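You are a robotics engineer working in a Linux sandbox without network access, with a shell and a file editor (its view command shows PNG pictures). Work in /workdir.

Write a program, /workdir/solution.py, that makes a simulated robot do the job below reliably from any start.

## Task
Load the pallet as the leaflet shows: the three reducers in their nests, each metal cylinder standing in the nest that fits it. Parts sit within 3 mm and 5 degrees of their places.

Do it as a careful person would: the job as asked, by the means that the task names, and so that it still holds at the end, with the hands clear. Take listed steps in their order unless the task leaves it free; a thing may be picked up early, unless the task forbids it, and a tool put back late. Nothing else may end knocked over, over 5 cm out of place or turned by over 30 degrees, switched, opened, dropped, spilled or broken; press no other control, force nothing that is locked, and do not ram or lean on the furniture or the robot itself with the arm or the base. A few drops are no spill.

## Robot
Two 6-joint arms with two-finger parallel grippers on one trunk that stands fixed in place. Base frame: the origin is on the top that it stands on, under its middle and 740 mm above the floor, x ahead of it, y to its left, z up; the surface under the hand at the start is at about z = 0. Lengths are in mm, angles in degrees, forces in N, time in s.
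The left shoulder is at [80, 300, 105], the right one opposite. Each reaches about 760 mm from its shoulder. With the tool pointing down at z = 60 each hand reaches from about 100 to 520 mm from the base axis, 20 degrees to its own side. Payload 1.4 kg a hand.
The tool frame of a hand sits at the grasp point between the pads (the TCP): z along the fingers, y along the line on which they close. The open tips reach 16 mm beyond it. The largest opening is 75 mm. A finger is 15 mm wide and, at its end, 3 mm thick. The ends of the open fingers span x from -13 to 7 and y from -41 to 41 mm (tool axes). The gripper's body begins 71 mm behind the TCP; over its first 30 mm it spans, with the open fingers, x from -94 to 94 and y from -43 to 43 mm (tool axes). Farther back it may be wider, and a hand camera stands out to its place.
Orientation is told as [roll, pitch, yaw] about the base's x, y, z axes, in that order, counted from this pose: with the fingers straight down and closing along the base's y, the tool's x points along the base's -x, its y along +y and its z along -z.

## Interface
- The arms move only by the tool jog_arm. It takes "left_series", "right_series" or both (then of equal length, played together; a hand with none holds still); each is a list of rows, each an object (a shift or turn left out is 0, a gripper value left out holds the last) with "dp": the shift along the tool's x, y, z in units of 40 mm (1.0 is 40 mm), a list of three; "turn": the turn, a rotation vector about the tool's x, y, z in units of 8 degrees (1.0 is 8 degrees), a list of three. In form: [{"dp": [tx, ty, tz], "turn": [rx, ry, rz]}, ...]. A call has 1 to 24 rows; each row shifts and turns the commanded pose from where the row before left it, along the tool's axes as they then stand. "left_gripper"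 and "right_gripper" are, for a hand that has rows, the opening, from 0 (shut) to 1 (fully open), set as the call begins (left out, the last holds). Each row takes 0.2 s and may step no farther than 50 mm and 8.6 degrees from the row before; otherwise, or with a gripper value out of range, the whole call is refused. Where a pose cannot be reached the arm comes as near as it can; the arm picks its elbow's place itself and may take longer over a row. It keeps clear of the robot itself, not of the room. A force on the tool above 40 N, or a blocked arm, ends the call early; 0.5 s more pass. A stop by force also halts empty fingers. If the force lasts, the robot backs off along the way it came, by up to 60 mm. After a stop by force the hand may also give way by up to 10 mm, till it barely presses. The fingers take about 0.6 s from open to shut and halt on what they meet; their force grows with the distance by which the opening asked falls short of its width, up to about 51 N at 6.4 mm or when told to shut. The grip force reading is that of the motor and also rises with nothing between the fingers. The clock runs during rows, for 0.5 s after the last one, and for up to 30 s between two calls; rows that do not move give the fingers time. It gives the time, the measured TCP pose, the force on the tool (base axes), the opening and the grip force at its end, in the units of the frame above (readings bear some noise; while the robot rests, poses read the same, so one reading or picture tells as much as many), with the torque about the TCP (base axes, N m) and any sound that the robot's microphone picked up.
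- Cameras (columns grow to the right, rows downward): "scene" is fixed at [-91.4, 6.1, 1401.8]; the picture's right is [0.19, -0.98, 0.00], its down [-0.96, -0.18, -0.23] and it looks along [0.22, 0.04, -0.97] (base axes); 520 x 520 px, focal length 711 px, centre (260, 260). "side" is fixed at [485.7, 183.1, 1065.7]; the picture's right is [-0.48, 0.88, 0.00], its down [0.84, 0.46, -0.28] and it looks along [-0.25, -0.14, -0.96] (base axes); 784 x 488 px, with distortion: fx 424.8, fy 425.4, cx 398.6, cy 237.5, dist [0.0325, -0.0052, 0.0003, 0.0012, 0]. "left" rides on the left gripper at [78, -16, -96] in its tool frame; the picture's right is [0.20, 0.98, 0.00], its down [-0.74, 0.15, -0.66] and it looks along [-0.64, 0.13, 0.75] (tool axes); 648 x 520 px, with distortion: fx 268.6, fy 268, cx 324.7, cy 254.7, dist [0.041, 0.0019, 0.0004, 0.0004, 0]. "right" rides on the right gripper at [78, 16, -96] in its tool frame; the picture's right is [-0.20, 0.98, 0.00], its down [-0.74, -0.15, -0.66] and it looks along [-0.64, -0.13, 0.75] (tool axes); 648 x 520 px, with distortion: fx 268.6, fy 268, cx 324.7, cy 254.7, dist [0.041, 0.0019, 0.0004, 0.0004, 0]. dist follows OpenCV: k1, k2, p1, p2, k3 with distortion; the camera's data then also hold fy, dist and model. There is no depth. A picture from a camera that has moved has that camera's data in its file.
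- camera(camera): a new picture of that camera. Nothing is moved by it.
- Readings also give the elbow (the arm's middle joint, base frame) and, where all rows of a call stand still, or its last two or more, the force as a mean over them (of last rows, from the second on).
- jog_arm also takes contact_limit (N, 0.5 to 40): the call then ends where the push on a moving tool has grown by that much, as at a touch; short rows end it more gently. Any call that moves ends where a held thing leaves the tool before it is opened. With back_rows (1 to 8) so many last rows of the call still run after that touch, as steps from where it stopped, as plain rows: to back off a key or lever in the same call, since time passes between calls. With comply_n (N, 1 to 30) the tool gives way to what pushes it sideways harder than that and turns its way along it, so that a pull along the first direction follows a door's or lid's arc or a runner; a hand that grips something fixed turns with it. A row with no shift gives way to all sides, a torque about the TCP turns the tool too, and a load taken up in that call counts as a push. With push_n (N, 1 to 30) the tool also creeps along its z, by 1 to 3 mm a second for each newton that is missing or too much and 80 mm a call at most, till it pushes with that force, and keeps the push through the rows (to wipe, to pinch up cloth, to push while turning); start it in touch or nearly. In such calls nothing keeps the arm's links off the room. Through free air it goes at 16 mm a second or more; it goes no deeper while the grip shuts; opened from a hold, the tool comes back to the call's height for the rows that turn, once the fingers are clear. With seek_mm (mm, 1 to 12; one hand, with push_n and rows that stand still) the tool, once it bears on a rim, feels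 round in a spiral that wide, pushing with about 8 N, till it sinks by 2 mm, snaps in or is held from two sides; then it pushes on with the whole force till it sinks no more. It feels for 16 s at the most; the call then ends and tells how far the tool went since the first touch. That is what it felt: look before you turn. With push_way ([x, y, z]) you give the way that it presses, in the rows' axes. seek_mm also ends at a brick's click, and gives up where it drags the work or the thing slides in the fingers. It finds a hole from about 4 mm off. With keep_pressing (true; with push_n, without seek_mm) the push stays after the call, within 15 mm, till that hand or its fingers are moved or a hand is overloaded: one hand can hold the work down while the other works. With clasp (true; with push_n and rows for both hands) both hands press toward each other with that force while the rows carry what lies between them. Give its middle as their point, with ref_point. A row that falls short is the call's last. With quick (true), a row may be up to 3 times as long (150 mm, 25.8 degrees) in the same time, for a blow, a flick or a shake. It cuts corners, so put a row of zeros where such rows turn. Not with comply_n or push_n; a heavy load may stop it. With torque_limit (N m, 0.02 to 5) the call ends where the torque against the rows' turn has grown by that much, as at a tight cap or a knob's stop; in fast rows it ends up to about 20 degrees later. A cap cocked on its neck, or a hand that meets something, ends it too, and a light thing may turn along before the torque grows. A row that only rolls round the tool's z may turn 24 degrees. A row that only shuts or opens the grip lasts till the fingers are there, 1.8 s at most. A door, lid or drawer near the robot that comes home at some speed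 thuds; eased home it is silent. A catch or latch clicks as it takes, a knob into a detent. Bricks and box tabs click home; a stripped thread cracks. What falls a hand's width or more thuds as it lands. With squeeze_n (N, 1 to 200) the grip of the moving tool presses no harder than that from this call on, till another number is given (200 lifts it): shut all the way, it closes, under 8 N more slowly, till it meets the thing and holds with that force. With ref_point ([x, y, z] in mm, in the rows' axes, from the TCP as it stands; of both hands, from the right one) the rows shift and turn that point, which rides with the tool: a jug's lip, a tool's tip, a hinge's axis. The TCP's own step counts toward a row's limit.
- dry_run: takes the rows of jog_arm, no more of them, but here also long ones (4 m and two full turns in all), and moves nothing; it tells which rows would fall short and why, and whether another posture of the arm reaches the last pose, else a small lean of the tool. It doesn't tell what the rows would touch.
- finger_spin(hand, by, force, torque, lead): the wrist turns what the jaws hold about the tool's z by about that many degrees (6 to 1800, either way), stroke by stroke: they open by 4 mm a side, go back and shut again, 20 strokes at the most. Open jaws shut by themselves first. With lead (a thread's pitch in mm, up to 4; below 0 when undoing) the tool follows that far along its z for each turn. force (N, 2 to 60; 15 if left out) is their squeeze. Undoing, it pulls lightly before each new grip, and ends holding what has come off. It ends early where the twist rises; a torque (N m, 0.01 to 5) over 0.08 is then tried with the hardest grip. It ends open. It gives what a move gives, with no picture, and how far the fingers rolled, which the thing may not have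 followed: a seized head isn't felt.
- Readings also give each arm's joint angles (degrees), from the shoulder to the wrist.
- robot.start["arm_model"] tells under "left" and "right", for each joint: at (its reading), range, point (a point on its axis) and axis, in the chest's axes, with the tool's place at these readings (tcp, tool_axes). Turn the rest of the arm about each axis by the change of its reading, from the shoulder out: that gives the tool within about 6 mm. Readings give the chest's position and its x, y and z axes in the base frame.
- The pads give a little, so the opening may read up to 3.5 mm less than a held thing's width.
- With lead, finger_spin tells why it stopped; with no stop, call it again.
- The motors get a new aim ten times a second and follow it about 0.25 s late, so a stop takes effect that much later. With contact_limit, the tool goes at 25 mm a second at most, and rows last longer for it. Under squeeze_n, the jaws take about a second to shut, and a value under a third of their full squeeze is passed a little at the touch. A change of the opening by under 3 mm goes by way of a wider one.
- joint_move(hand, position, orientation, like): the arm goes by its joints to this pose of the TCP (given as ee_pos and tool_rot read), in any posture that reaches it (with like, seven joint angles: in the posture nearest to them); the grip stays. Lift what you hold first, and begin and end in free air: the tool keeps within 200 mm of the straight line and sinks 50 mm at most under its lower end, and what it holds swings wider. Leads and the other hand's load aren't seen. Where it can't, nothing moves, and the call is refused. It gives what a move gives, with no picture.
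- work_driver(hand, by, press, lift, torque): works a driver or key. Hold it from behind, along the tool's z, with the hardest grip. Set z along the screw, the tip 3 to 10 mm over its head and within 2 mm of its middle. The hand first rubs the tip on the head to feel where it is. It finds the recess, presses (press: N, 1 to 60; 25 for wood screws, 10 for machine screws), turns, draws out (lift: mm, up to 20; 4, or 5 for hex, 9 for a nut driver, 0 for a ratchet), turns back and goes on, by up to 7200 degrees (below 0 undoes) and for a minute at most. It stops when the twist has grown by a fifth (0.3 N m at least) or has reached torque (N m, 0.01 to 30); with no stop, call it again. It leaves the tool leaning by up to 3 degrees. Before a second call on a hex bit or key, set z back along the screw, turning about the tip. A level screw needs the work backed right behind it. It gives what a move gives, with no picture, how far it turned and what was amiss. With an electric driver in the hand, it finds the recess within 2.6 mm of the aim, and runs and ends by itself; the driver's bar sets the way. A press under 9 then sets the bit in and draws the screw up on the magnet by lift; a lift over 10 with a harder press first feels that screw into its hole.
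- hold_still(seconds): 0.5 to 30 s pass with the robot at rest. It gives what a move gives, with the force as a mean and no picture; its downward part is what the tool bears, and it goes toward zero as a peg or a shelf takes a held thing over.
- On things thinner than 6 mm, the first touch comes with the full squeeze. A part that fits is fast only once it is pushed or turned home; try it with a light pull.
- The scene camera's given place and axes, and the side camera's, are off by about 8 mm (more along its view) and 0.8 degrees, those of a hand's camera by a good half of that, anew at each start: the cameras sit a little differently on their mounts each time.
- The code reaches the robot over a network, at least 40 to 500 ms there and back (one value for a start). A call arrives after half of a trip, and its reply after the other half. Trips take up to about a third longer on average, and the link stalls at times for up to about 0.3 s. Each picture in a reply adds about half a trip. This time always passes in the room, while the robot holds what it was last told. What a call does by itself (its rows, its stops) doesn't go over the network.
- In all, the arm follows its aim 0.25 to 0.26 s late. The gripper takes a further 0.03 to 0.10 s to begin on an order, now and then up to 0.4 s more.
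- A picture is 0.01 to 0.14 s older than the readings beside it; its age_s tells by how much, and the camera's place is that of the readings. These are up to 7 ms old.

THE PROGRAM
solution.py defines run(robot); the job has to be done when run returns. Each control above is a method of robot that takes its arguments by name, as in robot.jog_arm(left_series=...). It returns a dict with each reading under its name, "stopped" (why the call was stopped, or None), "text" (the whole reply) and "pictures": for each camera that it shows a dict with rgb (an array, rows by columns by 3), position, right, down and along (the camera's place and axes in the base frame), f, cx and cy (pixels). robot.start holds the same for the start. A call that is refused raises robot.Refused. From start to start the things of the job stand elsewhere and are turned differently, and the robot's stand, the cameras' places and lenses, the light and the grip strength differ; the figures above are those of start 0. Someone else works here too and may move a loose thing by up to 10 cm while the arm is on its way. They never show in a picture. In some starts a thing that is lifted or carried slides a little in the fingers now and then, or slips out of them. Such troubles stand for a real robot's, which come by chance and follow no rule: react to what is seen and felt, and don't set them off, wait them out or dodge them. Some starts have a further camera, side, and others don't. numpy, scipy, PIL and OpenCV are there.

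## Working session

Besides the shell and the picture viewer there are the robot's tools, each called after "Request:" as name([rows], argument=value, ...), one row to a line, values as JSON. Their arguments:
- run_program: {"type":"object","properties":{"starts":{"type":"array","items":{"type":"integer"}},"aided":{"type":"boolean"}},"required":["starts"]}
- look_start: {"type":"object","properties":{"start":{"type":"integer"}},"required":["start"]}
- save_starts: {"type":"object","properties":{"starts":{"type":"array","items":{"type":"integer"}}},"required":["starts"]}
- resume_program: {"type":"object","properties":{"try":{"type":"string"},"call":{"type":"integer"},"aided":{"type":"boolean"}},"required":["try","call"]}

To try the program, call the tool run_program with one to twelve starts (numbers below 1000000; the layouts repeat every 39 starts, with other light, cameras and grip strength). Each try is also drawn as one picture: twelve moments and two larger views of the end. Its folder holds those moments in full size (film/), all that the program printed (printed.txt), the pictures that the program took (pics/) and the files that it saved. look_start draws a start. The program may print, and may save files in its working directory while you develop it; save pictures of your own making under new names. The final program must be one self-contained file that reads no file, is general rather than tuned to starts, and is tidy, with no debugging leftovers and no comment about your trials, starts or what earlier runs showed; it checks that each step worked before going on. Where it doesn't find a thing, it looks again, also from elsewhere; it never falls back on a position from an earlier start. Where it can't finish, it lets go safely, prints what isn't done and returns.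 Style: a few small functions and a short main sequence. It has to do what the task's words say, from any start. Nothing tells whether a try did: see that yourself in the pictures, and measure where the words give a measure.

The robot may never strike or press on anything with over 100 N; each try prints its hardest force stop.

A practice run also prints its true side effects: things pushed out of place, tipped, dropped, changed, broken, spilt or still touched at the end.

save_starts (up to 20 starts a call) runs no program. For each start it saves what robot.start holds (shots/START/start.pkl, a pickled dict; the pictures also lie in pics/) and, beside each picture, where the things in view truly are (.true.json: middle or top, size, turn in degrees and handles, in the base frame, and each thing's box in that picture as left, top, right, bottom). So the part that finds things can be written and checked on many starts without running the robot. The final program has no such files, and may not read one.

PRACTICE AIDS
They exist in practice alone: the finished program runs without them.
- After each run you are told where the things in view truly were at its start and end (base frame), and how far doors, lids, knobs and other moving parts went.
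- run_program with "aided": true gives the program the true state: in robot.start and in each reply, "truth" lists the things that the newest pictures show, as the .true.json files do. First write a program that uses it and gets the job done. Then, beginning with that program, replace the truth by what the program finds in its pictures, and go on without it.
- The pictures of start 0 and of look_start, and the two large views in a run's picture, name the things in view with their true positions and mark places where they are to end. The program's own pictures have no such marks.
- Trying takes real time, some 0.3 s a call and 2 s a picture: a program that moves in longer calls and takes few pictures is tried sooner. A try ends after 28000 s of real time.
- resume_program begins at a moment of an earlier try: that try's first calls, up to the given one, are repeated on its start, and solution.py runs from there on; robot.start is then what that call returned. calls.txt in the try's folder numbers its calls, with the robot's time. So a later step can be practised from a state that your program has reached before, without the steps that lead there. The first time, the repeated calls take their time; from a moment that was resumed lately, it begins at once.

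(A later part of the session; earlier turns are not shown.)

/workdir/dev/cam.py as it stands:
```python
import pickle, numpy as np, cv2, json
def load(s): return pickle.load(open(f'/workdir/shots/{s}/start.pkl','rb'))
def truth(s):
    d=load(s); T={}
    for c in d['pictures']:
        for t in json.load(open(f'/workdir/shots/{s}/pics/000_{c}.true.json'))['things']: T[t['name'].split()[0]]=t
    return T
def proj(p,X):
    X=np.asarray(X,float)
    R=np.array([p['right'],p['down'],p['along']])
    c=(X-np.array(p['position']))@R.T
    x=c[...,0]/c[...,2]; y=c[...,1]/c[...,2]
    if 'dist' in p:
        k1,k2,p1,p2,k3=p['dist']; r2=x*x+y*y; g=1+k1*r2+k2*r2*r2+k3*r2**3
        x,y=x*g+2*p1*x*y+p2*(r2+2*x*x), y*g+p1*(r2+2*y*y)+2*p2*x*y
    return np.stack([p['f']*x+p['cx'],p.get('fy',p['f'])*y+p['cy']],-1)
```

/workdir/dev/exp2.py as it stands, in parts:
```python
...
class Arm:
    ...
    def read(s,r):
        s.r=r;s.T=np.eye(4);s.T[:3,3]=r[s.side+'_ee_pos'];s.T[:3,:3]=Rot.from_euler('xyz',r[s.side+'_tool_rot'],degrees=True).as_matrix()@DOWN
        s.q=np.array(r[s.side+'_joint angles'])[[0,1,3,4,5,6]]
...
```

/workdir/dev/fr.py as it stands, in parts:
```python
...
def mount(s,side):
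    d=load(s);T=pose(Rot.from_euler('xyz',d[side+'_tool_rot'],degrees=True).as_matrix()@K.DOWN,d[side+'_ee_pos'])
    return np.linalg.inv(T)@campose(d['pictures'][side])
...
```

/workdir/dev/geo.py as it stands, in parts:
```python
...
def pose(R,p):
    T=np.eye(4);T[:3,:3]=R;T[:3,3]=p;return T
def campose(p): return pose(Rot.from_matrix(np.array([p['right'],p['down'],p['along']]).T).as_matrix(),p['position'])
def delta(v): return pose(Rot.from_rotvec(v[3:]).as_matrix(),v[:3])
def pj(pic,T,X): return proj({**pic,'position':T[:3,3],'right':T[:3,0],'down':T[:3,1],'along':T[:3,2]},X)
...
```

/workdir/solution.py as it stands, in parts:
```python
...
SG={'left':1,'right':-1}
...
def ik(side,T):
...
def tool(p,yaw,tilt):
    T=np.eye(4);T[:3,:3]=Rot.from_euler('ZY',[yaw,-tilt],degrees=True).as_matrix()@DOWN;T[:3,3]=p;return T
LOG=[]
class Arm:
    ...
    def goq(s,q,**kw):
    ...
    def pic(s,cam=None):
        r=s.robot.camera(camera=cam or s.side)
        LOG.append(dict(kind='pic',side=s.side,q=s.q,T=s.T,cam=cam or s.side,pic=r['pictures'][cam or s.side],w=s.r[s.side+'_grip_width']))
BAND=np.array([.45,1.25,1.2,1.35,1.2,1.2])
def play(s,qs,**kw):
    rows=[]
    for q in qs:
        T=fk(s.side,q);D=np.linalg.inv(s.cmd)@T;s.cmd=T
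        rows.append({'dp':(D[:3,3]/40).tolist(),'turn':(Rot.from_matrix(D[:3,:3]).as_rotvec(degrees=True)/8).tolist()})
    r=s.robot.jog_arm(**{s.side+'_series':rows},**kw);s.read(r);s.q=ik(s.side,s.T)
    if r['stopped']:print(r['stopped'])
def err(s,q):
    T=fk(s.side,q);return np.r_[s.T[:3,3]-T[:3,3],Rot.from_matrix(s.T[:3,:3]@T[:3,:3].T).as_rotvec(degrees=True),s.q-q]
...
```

Request:
run_program(starts=[7])

```text
start 7: the program ran to its end; ended at 676 s after 288 calls; force stops 0; side effects: none; picture: runs/006_start7/film.png
truly, at the start (base frame, mm): loading pallet middle [266.0, -15.0, 16.0], turned 104.0 degrees; blue reducer middle [330.0, 283.0, 16.0], turned 33.0 degrees; red reducer middle [529.0, 254.0, 16.0], turned 22.0 degrees; green reducer middle [187.0, 278.0, 16.0], turned 94.0 degrees; steel cylinder middle [302.0, -298.0, 29.0], turned 132.0 degrees; copper cylinder middle [359.0, -409.0, 38.0], turned -55.0 degrees; aluminium cylinder middle [419.0, -61.0, 35.0], turned 20.0 degrees; brass cylinder middle [171.0, -371.0, 33.0], turned -44.0 degrees; leaflet middle [623.0, -82.0, 133.0], turned -86.0 degrees
truly, at the end (base frame, mm): loading pallet middle [266.0, -15.0, 16.0], turned 104.0 degrees; blue reducer middle [330.0, 283.0, 16.0], turned 33.0 degrees; red reducer middle [529.0, 254.0, 16.0], turned 22.0 degrees; green reducer middle [187.0, 278.0, 16.0], turned 94.0 degrees; steel cylinder middle [302.0, -298.0, 29.0], turned 132.0 degrees; copper cylinder middle [359.0, -409.0, 38.0], turned -55.0 degrees; aluminium cylinder middle [419.0, -61.0, 35.0], turned 20.0 degrees; brass cylinder middle [171.0, -371.0, 33.0], turned -44.0 degrees; leaflet middle [623.0, -82.0, 133.0], turned -86.0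 degrees
[ 78.55 -15.68 -96.95   1.  ]
[ 78.39 -15.67 -97.01   1.  ]
[ 78.38 -15.68 -97.09   1.  ]
[ 79.08  17.5  -96.14   1.  ]
```

```bash
cd /workdir; python3 -c "
import pickle,numpy as np,glob
np.set_printoptions(suppress=True,precision=2,linewidth=150)
o=pickle.load(open(sorted(glob.glob('runs/*/out.pkl'))[-1],'rb'))
for k,v in o.items(): print(k);print(np.sqrt((np.array(v)**2).mean(0)))
"; cd dev; python3 -c "
exec(open('fr.py').read().split('for side in K.SG')[0])
for side in K.SG: print(np.array([mount(s,side)[:2,3] for s in range(20)]).T)
"
```

```text
A
[[2.37 1.32 1.81 0.17 0.51 0.36 0.19 0.44 0.53 0.26 0.27 0.41]
 [2.16 0.96 1.54 0.18 0.44 0.26 0.09 0.3  0.44 0.16 0.14 0.29]
 [1.8  1.05 1.47 0.18 0.36 0.19 0.13 0.26 0.42 0.14 0.16 0.23]
 [3.66 1.94 3.81 0.48 0.92 0.17 0.11 0.17 0.84 0.36 0.17 0.1 ]
 [3.91 2.15 4.21 0.56 1.04 0.11 0.11 0.21 0.74 0.4  0.15 0.08]
 [2.81 1.61 4.06 0.41 0.74 0.1  0.12 0.21 0.8  0.19 0.15 0.07]]
A2
[[1.55 0.89 1.63 0.32 0.36 0.4  0.16 0.34 0.38 0.15 0.24 0.35]
 [1.29 0.88 1.22 0.31 0.23 0.23 0.18 0.36 0.28 0.17 0.21 0.26]
 [1.   0.59 1.26 0.29 0.2  0.29 0.11 0.33 0.22 0.13 0.18 0.3 ]
 [3.   1.63 3.18 0.35 0.71 0.21 0.15 0.16 0.73 0.24 0.19 0.2 ]
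 [3.05 1.58 3.51 0.34 0.86 0.33 0.13 0.16 0.6  0.26 0.19 0.3 ]
 [3.01 1.56 3.45 0.33 0.82 0.32 0.13 0.16 0.63 0.23 0.19 0.29]]
B1.2
[[1.37 1.24 2.85 0.2  0.16 0.16 0.26 0.33 0.99 0.74 0.19 0.21]
 [1.53 1.18 2.65 0.19 0.15 0.18 0.24 0.36 0.96 0.66 0.18 0.2 ]
 [1.67 1.2  2.47 0.14 0.22 0.19 0.23 0.34 0.91 0.57 0.18 0.2 ]
 [3.9  2.23 1.85 0.33 0.8  0.21 0.27 0.2  0.44 0.95 0.18 0.25]
 [4.37 2.35 2.3  0.47 1.06 0.23 0.24 0.12 0.41 1.09 0.18 0.25]
 [4.4  2.34 2.26 0.47 1.07 0.22 0.25 0.12 0.42 1.09 0.18 0.27]]
B2
[[2.59 1.86 2.85 0.23 0.56 0.15 0.24 0.42 0.89 0.54 0.18 0.19]
 [2.53 1.91 2.48 0.29 0.54 0.14 0.23 0.37 0.74 0.38 0.18 0.16]
 [2.55 2.2  2.51 0.33 0.59 0.18 0.23 0.4  0.73 0.36 0.16 0.15]
 [3.93 3.01 2.72 0.6  1.01 0.13 0.22 0.34 0.51 0.82 0.19 0.15]
 [4.44 3.01 3.39 0.63 1.13 0.13 0.21 0.37 0.56 0.85 0.16 0.11]
 [4.4  2.98 3.32 0.6  1.1  0.13 0.2  0.35 0.56 0.81 0.17 0.09]]
B1.3h
[[1.9  0.99 1.54 0.28 0.25 0.14 0.16 0.46 0.74 0.33 0.25 0.09]
 [2.5  1.44 1.6  0.12 0.42 0.1  0.18 0.39 0.69 0.28 0.24 0.16]
 [2.54 1.57 1.68 0.17 0.42 0.09 0.14 0.4  0.7  0.22 0.24 0.11]
 [3.32 1.9  2.3  0.22 0.68 0.12 0.19 0.36 0.71 0.31 0.31 0.15]
 [3.78 2.21 3.21 0.24 0.92 0.1  0.19 0.34 0.73 0.44 0.3  0.11]
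 [3.74 2.19 3.12 0.24 0.9  0.11 0.18 0.32 0.71 0.43 0.28 0.11]]
[[ 78.13  77.95  77.67  78.19  78.48  78.26  78.35  78.07  78.12  78.2   78.03  77.98  78.2   78.22  78.09  78.49  77.7   78.56  77.93  78.29]
 [-15.98 -16.53 -16.42 -16.58 -16.32 -16.41 -16.64 -16.03 -16.38 -15.96 -16.41 -16.56 -15.75 -15.79 -15.83 -16.41 -16.22 -15.9  -16.66 -16.17]]
[[79.11 77.27 77.54 77.23 79.14 77.16 76.98 79.08 76.3  79.67 77.18 77.52 78.86 79.29 78.32 79.05 77.33 79.19 76.91 76.9 ]
 [16.94 17.12 17.91 15.61 15.53 15.05 15.66 17.4  16.05 16.66 17.25 17.41 17.3  16.37 17.4  14.8  16.32 14.79 15.93 16.28]]
```

```bash
cd /workdir; python3 -c "
import pickle,numpy as np,glob
np.set_printoptions(suppress=True,precision=2,linewidth=170)
o=pickle.load(open(sorted(glob.glob('runs/*/out.pkl'))[-1],'rb'))
for k in ('A','B1.3h'):
  v=np.array(o[k]);print(k)
  for e in v: print(e[0,7:10],e[1,7:10],e[2,7:10],e[3,7:10],e[4,7:10],e[5,7:10])
"
```

```text
A
[ 0.44 -0.1   0.41] [ 0.28  0.04 -0.01] [ 0.16  0.12 -0.07] [0.3  0.36 0.11] [0.39 0.37 0.28] [ 0.43  0.36 -0.06]
[0.01 0.43 0.06] [0.07 0.38 0.05] [0.11 0.29 0.12] [0.09 0.73 0.18] [0.1  0.41 0.31] [0.22 0.38 0.14]
[0.1  0.45 0.14] [0.01 0.38 0.21] [-0.05  0.44  0.11] [0.11 0.7  0.29] [-0.19  0.83  0.26] [-0.25  1.01 -0.17]
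[-0.36  0.54 -0.02] [-0.27  0.47  0.14] [-0.2   0.37  0.21] [-0.11  0.72  0.5 ] [-0.1   0.7   0.61] [-0.02  0.67  0.25]
[-0.09  0.23  0.26] [-0.18  0.19  0.2 ] [-0.17  0.19  0.18] [0.1  0.59 0.42] [0.29 0.98 0.32] [ 0.07  1.05 -0.21]
[0.31 0.27 0.08] [0.25 0.17 0.21] [0.22 0.21 0.11] [0.   0.81 0.03] [0.15 0.6  0.38] [0.14 0.62 0.17]
[-0.62  0.88 -0.28] [-0.62  0.83 -0.04] [-0.57  0.79 -0.08] [-0.24  1.64 -0.23] [0.13 1.13 0.04] [ 0.06  1.16 -0.23]
[-0.85  0.83  0.43] [-0.28  0.52  0.22] [-0.26  0.53  0.19] [-0.19  0.54  0.65] [-0.07  0.6   0.64] [-0.13  0.76  0.24]
B1.3h
[0.33 0.03 0.06] [ 0.19  0.41 -0.1 ] [0.08 0.33 0.07] [0.19 0.4  0.01] [0.27 0.53 0.17] [0.28 0.51 0.19]
[-0.21  0.75  0.  ] [-0.17  0.56  0.04] [-0.12  0.63 -0.07] [-0.29  0.79 -0.04] [-0.15  0.62  0.14] [-0.12  0.57  0.17]
[-0.53  0.8  -0.07] [-0.25  0.42  0.14] [-0.24  0.7  -0.06] [-0.22  0.54  0.29] [-0.25  0.41  0.54] [-0.23  0.39  0.54]
[-0.17  0.31  0.12] [-0.37  0.47  0.26] [-0.23  0.39  0.32] [-0.2   0.48  0.52] [-0.03  0.12  0.58] [-0.03  0.12  0.58]
[-0.21  0.52 -0.44] [-0.13  0.66 -0.16] [-0.19  0.78 -0.11] [0.01 0.78 0.07] [0.35 0.61 0.31] [0.25 0.73 0.2 ]
[-0.34  0.77 -0.51] [-0.25  0.5   0.09] [-0.4   0.62  0.01] [-0.27  0.43  0.19] [-0.13  0.81  0.28] [-0.14  0.79  0.3 ]
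[-0.82  1.42 -0.63] [-0.8   1.43 -0.44] [-0.74  1.23 -0.23] [-0.45  1.28  0.06] [-0.25  1.41 -0.02] [-0.23  1.33  0.04]
[-0.66  0.37 -0.02] [-0.47  0.39  0.53] [-0.65  0.49  0.45] [-0.73  0.53  0.61] [-0.74  0.64  0.82] [-0.75  0.62  0.81]
```

```bash
cd /workdir; sed '/^def A_/,$d' solution.py > dev/exp3.py
cat dev/exp3.py - > solution.py <<'E'
def C_(s,q,n=2,k=1.,tol=.08,pre=0):
    c0=ik(s.side,s.cmd);d=q-s.q
    new=np.where(abs(d)>tol,np.sign(d),s.dir);c1=c0+k*BAND*(new-s.dir);s.dir=new
    play(s,[c1]*pre+[c1+d*i/n for i in range(1,n+1)])
def D_(s,q,n=2,k=1.,w=.12,wait=1):
    c0=ik(s.side,s.cmd);d=q-s.q;q0=s.q.copy();lead=k*BAND*np.tanh(d/w)
    play(s,[q0+s.bias+lead+d*i/n for i in range(1,n+1)]+[q+s.bias+lead]*wait+[q+s.bias])
    s.bias+=.7*(q-s.q)*(abs(d)>.5)
def E_(s,q,n=2,k=1.,w=.1,wait=1):
    d=q-s.q;q0=s.q.copy();j=np.arange(6);up=(d>0).astype(int);a=np.tanh(abs(d)/w)
    mid=s.lag.mean(0);lead=mid+(s.lag[up,j]-mid)*a
    play(s,[q0+lead+d*i/n for i in range(1,n+1)]+[q+lead]*wait+[q+mid])
    e=(q-s.q)*a;s.lag[up,j]+=.9*e;s.lag[1-up,j]+=.3*e*(abs(d)>.5)
def run(robot):
    rng=np.random.default_rng(1);out={}
    A=Arm(robot,'left');A.bias=np.zeros(6);A.lag=np.array([-BAND,BAND])
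    for k in range(8):
        r=rng.uniform(250,400);th=rng.uniform(-50,10);p=np.array([60+r*np.cos(np.radians(th)),300+r*np.sin(np.radians(th)),150]);p[0]=min(p[0],400)
        yaw=th+rng.uniform(-30,30);Q=lambda dp:ik('left',tool(p+dp,yaw,15))
        for name,f in (('C1',C_),('C.8',lambda s,q:C_(s,q,k=.8)),('D',D_),('E',E_)):
            q0=A.q.copy();A.goq(Q(np.r_[rng.uniform(-8,8,2),20]));E=[];A.dir=np.clip((ik('left',A.cmd)-A.q)/BAND,-1,1);A.dir=np.where(abs(A.q-q0)>.7,np.sign(A.q-q0),A.dir)
            for dp in ([0,0,0],[0,0,0],[0,0,0],[0,0,-8],[0,0,-20]):
                f(A,Q(dp));E.append(err(A,Q(dp)))
            A.read(robot.hold_still(seconds=2));A.q=ik('left',A.T);E.append(err(A,Q(dp)))
            out.setdefault(name,[]).append(E)
    pickle.dump(out,open('out.pkl','wb'));print(A.lag,A.bias)
E
```

```text
(no output)
```

Request:
run_program(starts=[7])

```text
start 7: the program ran to its end; ended at 336 s after 224 calls; force stops 0; side effects: none; picture: runs/007_start7/film.png
truly, at the start (base frame, mm): loading pallet middle [266.0, -15.0, 16.0], turned 104.0 degrees; blue reducer middle [330.0, 283.0, 16.0], turned 33.0 degrees; red reducer middle [529.0, 254.0, 16.0], turned 22.0 degrees; green reducer middle [187.0, 278.0, 16.0], turned 94.0 degrees; steel cylinder middle [302.0, -298.0, 29.0], turned 132.0 degrees; copper cylinder middle [359.0, -409.0, 38.0], turned -55.0 degrees; aluminium cylinder middle [419.0, -61.0, 35.0], turned 20.0 degrees; brass cylinder middle [171.0, -371.0, 33.0], turned -44.0 degrees; leaflet middle [623.0, -82.0, 133.0], turned -86.0 degrees
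truly, at the end (base frame, mm): loading pallet middle [266.0, -15.0, 16.0], turned 104.0 degrees; blue reducer middle [330.0, 283.0, 16.0], turned 33.0 degrees; red reducer middle [529.0, 254.0, 16.0], turned 22.0 degrees; green reducer middle [187.0, 278.0, 16.0], turned 94.0 degrees; steel cylinder middle [302.0, -298.0, 29.0], turned 132.0 degrees; copper cylinder middle [359.0, -409.0, 38.0], turned -55.0 degrees; aluminium cylinder middle [419.0, -61.0, 35.0], turned 20.0 degrees; brass cylinder middle [171.0, -371.0, 33.0], turned -44.0 degrees; leaflet middle [623.0, -82.0, 133.0], turned -86.0 degrees
[[-0.6366816  -2.1225161  -1.21125407 -1.54269693 -1.43442509 -0.78052522]
 [ 0.32723297  0.93851407  1.02963688  1.40085368  1.22503547  1.10426994]] [-0.01026522 -0.493059    0.07543936 -0.39480912  0.          0.14283275]
```

```bash
cd /workdir; python3 -c "
import pickle,numpy as np,glob
np.set_printoptions(suppress=True,precision=2,linewidth=150)
o=pickle.load(open(sorted(glob.glob('runs/*/out.pkl'))[-1],'rb'))
for k,v in o.items(): print(k);print(np.sqrt((np.array(v)**2).mean(0)))
"
```

```text
C1
[[3.43 1.31 3.13 0.41 1.14 0.24 0.14 0.47 0.45 0.75 0.2  0.26]
 [2.69 1.31 2.14 0.35 0.66 0.67 0.18 0.18 0.42 0.45 0.28 0.72]
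 [1.85 1.01 1.85 0.45 0.57 0.8  0.14 0.3  0.38 0.2  0.41 0.82]
 [1.64 0.98 1.49 0.37 0.45 0.66 0.16 0.31 0.33 0.36 0.29 0.65]
 [0.78 0.89 1.28 0.4  0.28 0.68 0.16 0.24 0.21 0.19 0.31 0.65]
 [0.7  1.18 1.33 0.43 0.33 0.89 0.15 0.24 0.22 0.27 0.32 0.86]]
C.8
[[5.23 1.71 1.92 0.45 1.6  0.42 0.22 0.42 0.41 1.61 0.12 0.31]
 [1.17 0.62 2.37 0.18 0.21 0.41 0.11 0.37 0.14 0.29 0.11 0.41]
 [1.07 0.88 0.54 0.16 0.26 0.44 0.14 0.1  0.08 0.32 0.16 0.4 ]
 [1.26 0.67 1.09 0.11 0.32 0.4  0.09 0.17 0.27 0.44 0.11 0.42]
 [1.03 0.96 1.58 0.22 0.35 0.49 0.1  0.13 0.28 0.22 0.12 0.54]
 [0.61 1.   1.52 0.19 0.19 0.57 0.12 0.12 0.26 0.24 0.13 0.62]]
D
[[1.29 0.88 2.65 0.16 0.49 0.27 0.14 0.39 0.32 0.19 0.05 0.26]
 [1.09 0.8  2.02 0.1  0.42 0.3  0.12 0.2  0.34 0.15 0.04 0.32]
 [0.83 0.61 1.28 0.08 0.31 0.27 0.1  0.15 0.2  0.16 0.03 0.31]
 [0.75 0.52 0.96 0.06 0.22 0.25 0.09 0.09 0.22 0.27 0.04 0.26]
 [0.38 0.52 1.37 0.1  0.22 0.18 0.11 0.16 0.26 0.22 0.06 0.22]
 [0.35 0.52 1.28 0.08 0.21 0.19 0.1  0.16 0.23 0.21 0.05 0.23]]
E
[[1.   0.57 1.45 0.12 0.36 0.19 0.11 0.33 0.16 0.21 0.06 0.12]
 [0.83 0.39 0.78 0.08 0.22 0.13 0.09 0.17 0.14 0.14 0.05 0.09]
 [0.45 0.31 1.02 0.07 0.22 0.12 0.06 0.22 0.07 0.09 0.05 0.11]
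 [0.86 0.26 1.01 0.07 0.23 0.08 0.04 0.16 0.19 0.18 0.04 0.06]
 [0.48 0.34 1.11 0.05 0.2  0.06 0.07 0.13 0.21 0.17 0.03 0.04]
 [0.42 0.36 1.02 0.05 0.2  0.06 0.08 0.14 0.2  0.17 0.03 0.04]]
```

```bash
cd /workdir
cat dev/exp3.py - > solution.py <<'E'
def run(robot):
    L,R=Arm(robot,'left'),Arm(robot,'right')
    for A in (L,R):
        s=SG[A.side]
        A.goq(ik(A.side,tool([280,s*300,170],0,10)))
        A.goq(ik(A.side,tool([150,s*520,110],s*75,5)))
        for w in (1,.65,.35,0,1):
            play(A,[ik(A.side,A.cmd)]*5,**{A.side+'_gripper':w});A.pic()
        A.goq(ik(A.side,tool([280,s*300,170],0,10)))
    L.goq(ik('left',tool([250,50,200],-80,30)))
    for yaw in (0,90):
        R.goq(ik('right',tool([240,-170,120],yaw,0)));L.pic();LOG[-1]['other']=R.T;R.pic('scene')
    pickle.dump(LOG,open('log.pkl','wb'))
E
```

```text
(no output)
```

Request:
run_program(starts=[14])

```text
start 14: the program ran to its end; ended at 57 s after 33 calls; force stops 0; side effects: none; picture: runs/008_start14/film.png
truly, at the start (base frame, mm): loading pallet middle [245.0, 38.0, 16.0], turned -101.0 degrees; blue reducer middle [494.0, 66.0, 16.0], turned -100.0 degrees; red reducer middle [451.0, 302.0, 16.0], turned -142.0 degrees; green reducer middle [367.0, 538.0, 16.0], turned 102.0 degrees; steel cylinder middle [418.0, -5.0, 29.0], turned -177.0 degrees; copper cylinder middle [453.0, -62.0, 38.0], turned 46.0 degrees; aluminium cylinder middle [452.0, -368.0, 35.0], turned 79.0 degrees; brass cylinder middle [530.0, -222.0, 33.0], turned -100.0 degrees; leaflet middle [666.0, 54.0, 133.0], turned -93.0 degrees
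truly, at the end (base frame, mm): loading pallet middle [245.0, 38.0, 16.0], turned -101.0 degrees; blue reducer middle [494.0, 66.0, 16.0], turned -100.0 degrees; red reducer middle [451.0, 302.0, 16.0], turned -142.0 degrees; green reducer middle [367.0, 538.0, 16.0], turned 102.0 degrees; steel cylinder middle [418.0, -5.0, 29.0], turned -177.0 degrees; copper cylinder middle [453.0, -62.0, 38.0], turned 46.0 degrees; aluminium cylinder middle [452.0, -368.0, 35.0], turned 79.0 degrees; brass cylinder middle [530.0, -222.0, 33.0], turned -100.0 degrees; leaflet middle [666.0, 54.0, 133.0], turned -93.0 degrees
```

```bash
cd /workdir/runs/008_start14/pics; ls *png | tr '\n' ' '; python3 - <<'E'
import pickle,cv2,numpy as np
L=[e for e in pickle.load(open('../log.pkl','rb')) if e['kind']=='pic']
print([(e['cam'],e['w']) for e in L])
g=lambda i:(255*(L[i]['pic']['rgb'][:,:,::-1]/255.)**.6).astype(np.uint8)
z=lambda i:cv2.resize(g(i)[150:410,200:524],None,fx=2,fy=2,interpolation=cv2.INTER_CUBIC)
cv2.imwrite('/workdir/view/a.png',np.vstack([np.hstack([g(0),g(2),g(3)]),np.hstack([g(5),g(10),g(12)])]))
E
```

```text
000_left.png 000_right.png 000_scene.png 000_side.png 005_left.png 007_left.png 010_left.png 012_left.png 015_left.png 022_right.png 024_right.png 026_right.png 029_right.png 031_right.png 037_left.png 038_scene.png 040_left.png 041_scene.png [('left', 75.1), ('left', 49.0), ('left', 26.1), ('left', 0.0), ('left', 75.1), ('right', 75.1), ('right', 49.0), ('right', 26.1), ('right', 0.0), ('right', 74.5), ('left', 75.1), ('scene', 74.5), ('left', 75.1), ('scene', 74.5)]
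```

View /workdir/view/a.png

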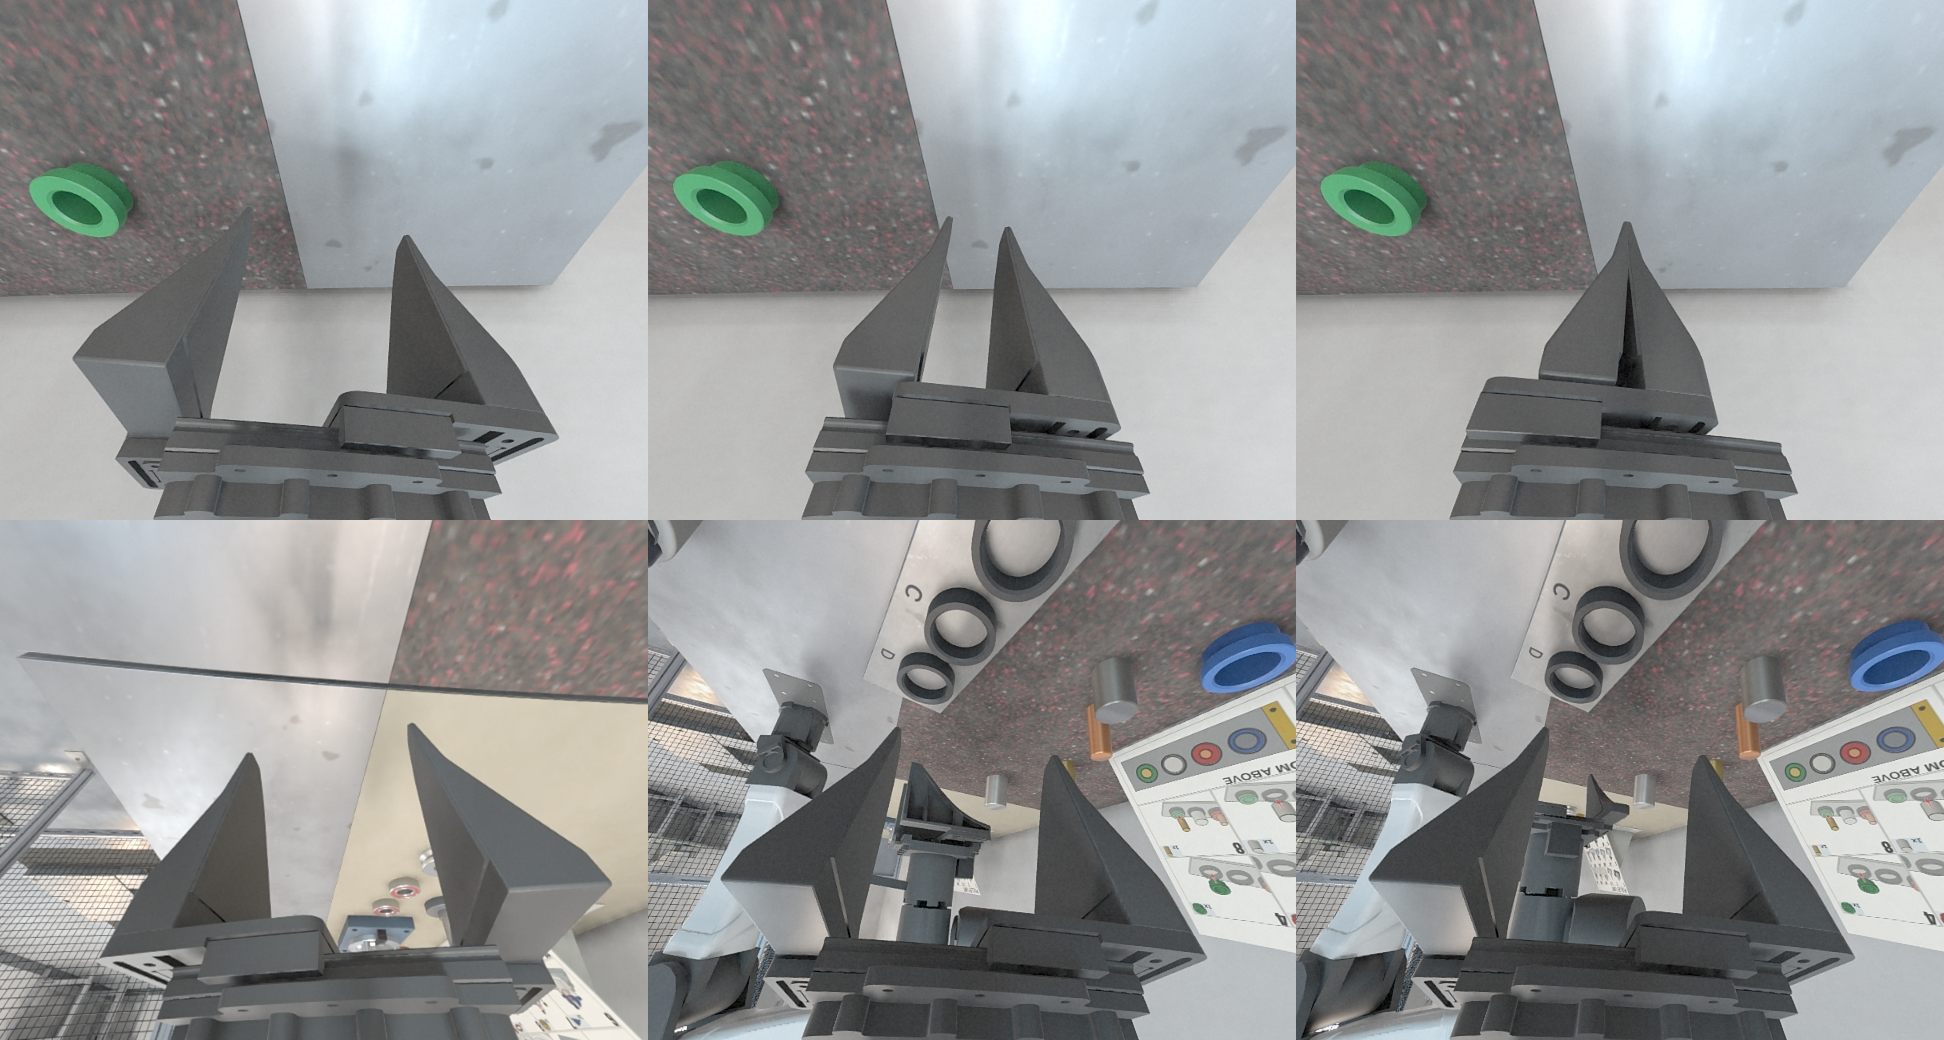

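```bash
cd /workdir/dev; cat > tri.py <<'E'
from geo import *
from cam import load
import ik as K
np.set_printoptions(suppress=True,linewidth=200,precision=1)
def mount(s,side):
    d=load(s);T=pose(Rot.from_euler('xyz',d[side+'_tool_rot'],degrees=True).as_matrix()@K.DOWN,d[side+'_ee_pos'])
    return np.linalg.inv(T)@campose(d['pictures'][side])
if __name__=='__main__':
  pic=load(14)['pictures']['left'];M=mount(14,'left')@delta(np.r_[-.6,-2.5,2,np.radians([.4,-.42,-.32])])
  for n,s,obs in [('tip-',-1,[(249,208),(301,217),(329,222)]),('outer near base-',-1,[(73,357),(186,367),(243,372)]),('bend-',-1,[(97,328),(194,340),(249,345)]),('inner near base',-1,[(167,364),(269,375)]),('tip+',1,[(406,236),(359,227),(332,222)]),('outer base+',1,[(543,410),(465,400),(414,393)]),('carriage+',1,[(559,435),(472,424),(422,418)]),('carr end',1,[(338,392),(242,382),(189,377)])]:
    r=least_squares(lambda v:np.concatenate([pj(pic,M,v+[0,s*w/2,0])-o for w,o in zip((75.1,26.1,0),obs)]),[0,0,0.]);print(n,r.x,r.fun)
  for a,b in [((166,418),(486,440)),((155,475),(501,490))]:
    r=least_squares(lambda v:np.r_[pj(pic,M,v*[1,-1,1])-a,pj(pic,M,v)-b],[0,40,-70.]);print('body',r.x,r.fun)
  ims=[]
  for s in (7,14):
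    L,_=pickle.load(open(f'/workdir/runs/005_start{s}/log.pkl','rb'))
    for side in K.SG:
        m=np.mean([e['pic']['rgb'] for e in L if e['kind']=='pic' and e['side']==side],0)[180:320,200:450,::-1]
        ims.append(cv2.resize(np.clip((m-20)*2.5,0,255).astype(np.uint8),None,fx=3,fy=3,interpolation=cv2.INTER_CUBIC))
  L=[e for e in pickle.load(open('/workdir/runs/008_start14/log.pkl','rb')) if e['kind']=='pic']
  z=lambda i,x,y:cv2.resize((255*(L[i]['pic']['rgb'][y:y+210,x:x+187,::-1]/255.)**.6).astype(np.uint8),(375,420),interpolation=cv2.INTER_CUBIC)[::-1,::-1]
  y=lambda i,x,y:cv2.resize((255*(L[i]['pic']['rgb'][y:y+210,x:x+187,::-1]/255.)**.6).astype(np.uint8),(375,420),interpolation=cv2.INTER_CUBIC)
  cv2.imwrite('/workdir/view/a.png',np.vstack([np.hstack(ims[:2]),np.hstack(ims[2:]),np.hstack([z(10,190,220),z(12,170,220),y(11,290,170),y(13,290,170)])]))
E
python3 tri.py
```

```text
tip- [ 8.1 -1.2 13.6] [-0.2 -0.2  0.6  0.2 -0.4 -0. ]
outer near base- [  8.6 -23.8 -61.8] [-0.5  0.8  1.4 -0.3 -0.9 -0.5]
bend- [  7.2 -24.5 -53.5] [-1.2  1.4  3.5 -0.8 -2.3 -0.7]
inner near base [  8.5  -4.  -61.7] [-0.1  0.9  0.1 -1. ]
tip+ [ 8.2  0.6 13.6] [ 0.3 -0.6 -0.5  0.1  0.2  0.5]
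outer base+ [  8.5  22.7 -62.8] [ 1.3 -0.1 -3.5 -0.7  2.2  0.8]
carriage+ [  8.6  22.7 -68.6] [ 0.4 -0.2 -1.  -0.2  0.6  0.4]
carr end [  6.6 -36.2 -63.5] [-0.3 -0.9  1.   0.2 -0.7  0.6]
body [ 10.5  36.4 -73. ] [ 0.1 -2.3 -0.3  2.7]
body [ 12.4  33.7 -82.1] [ 0.1 -3.1 -0.4  3.5]
```

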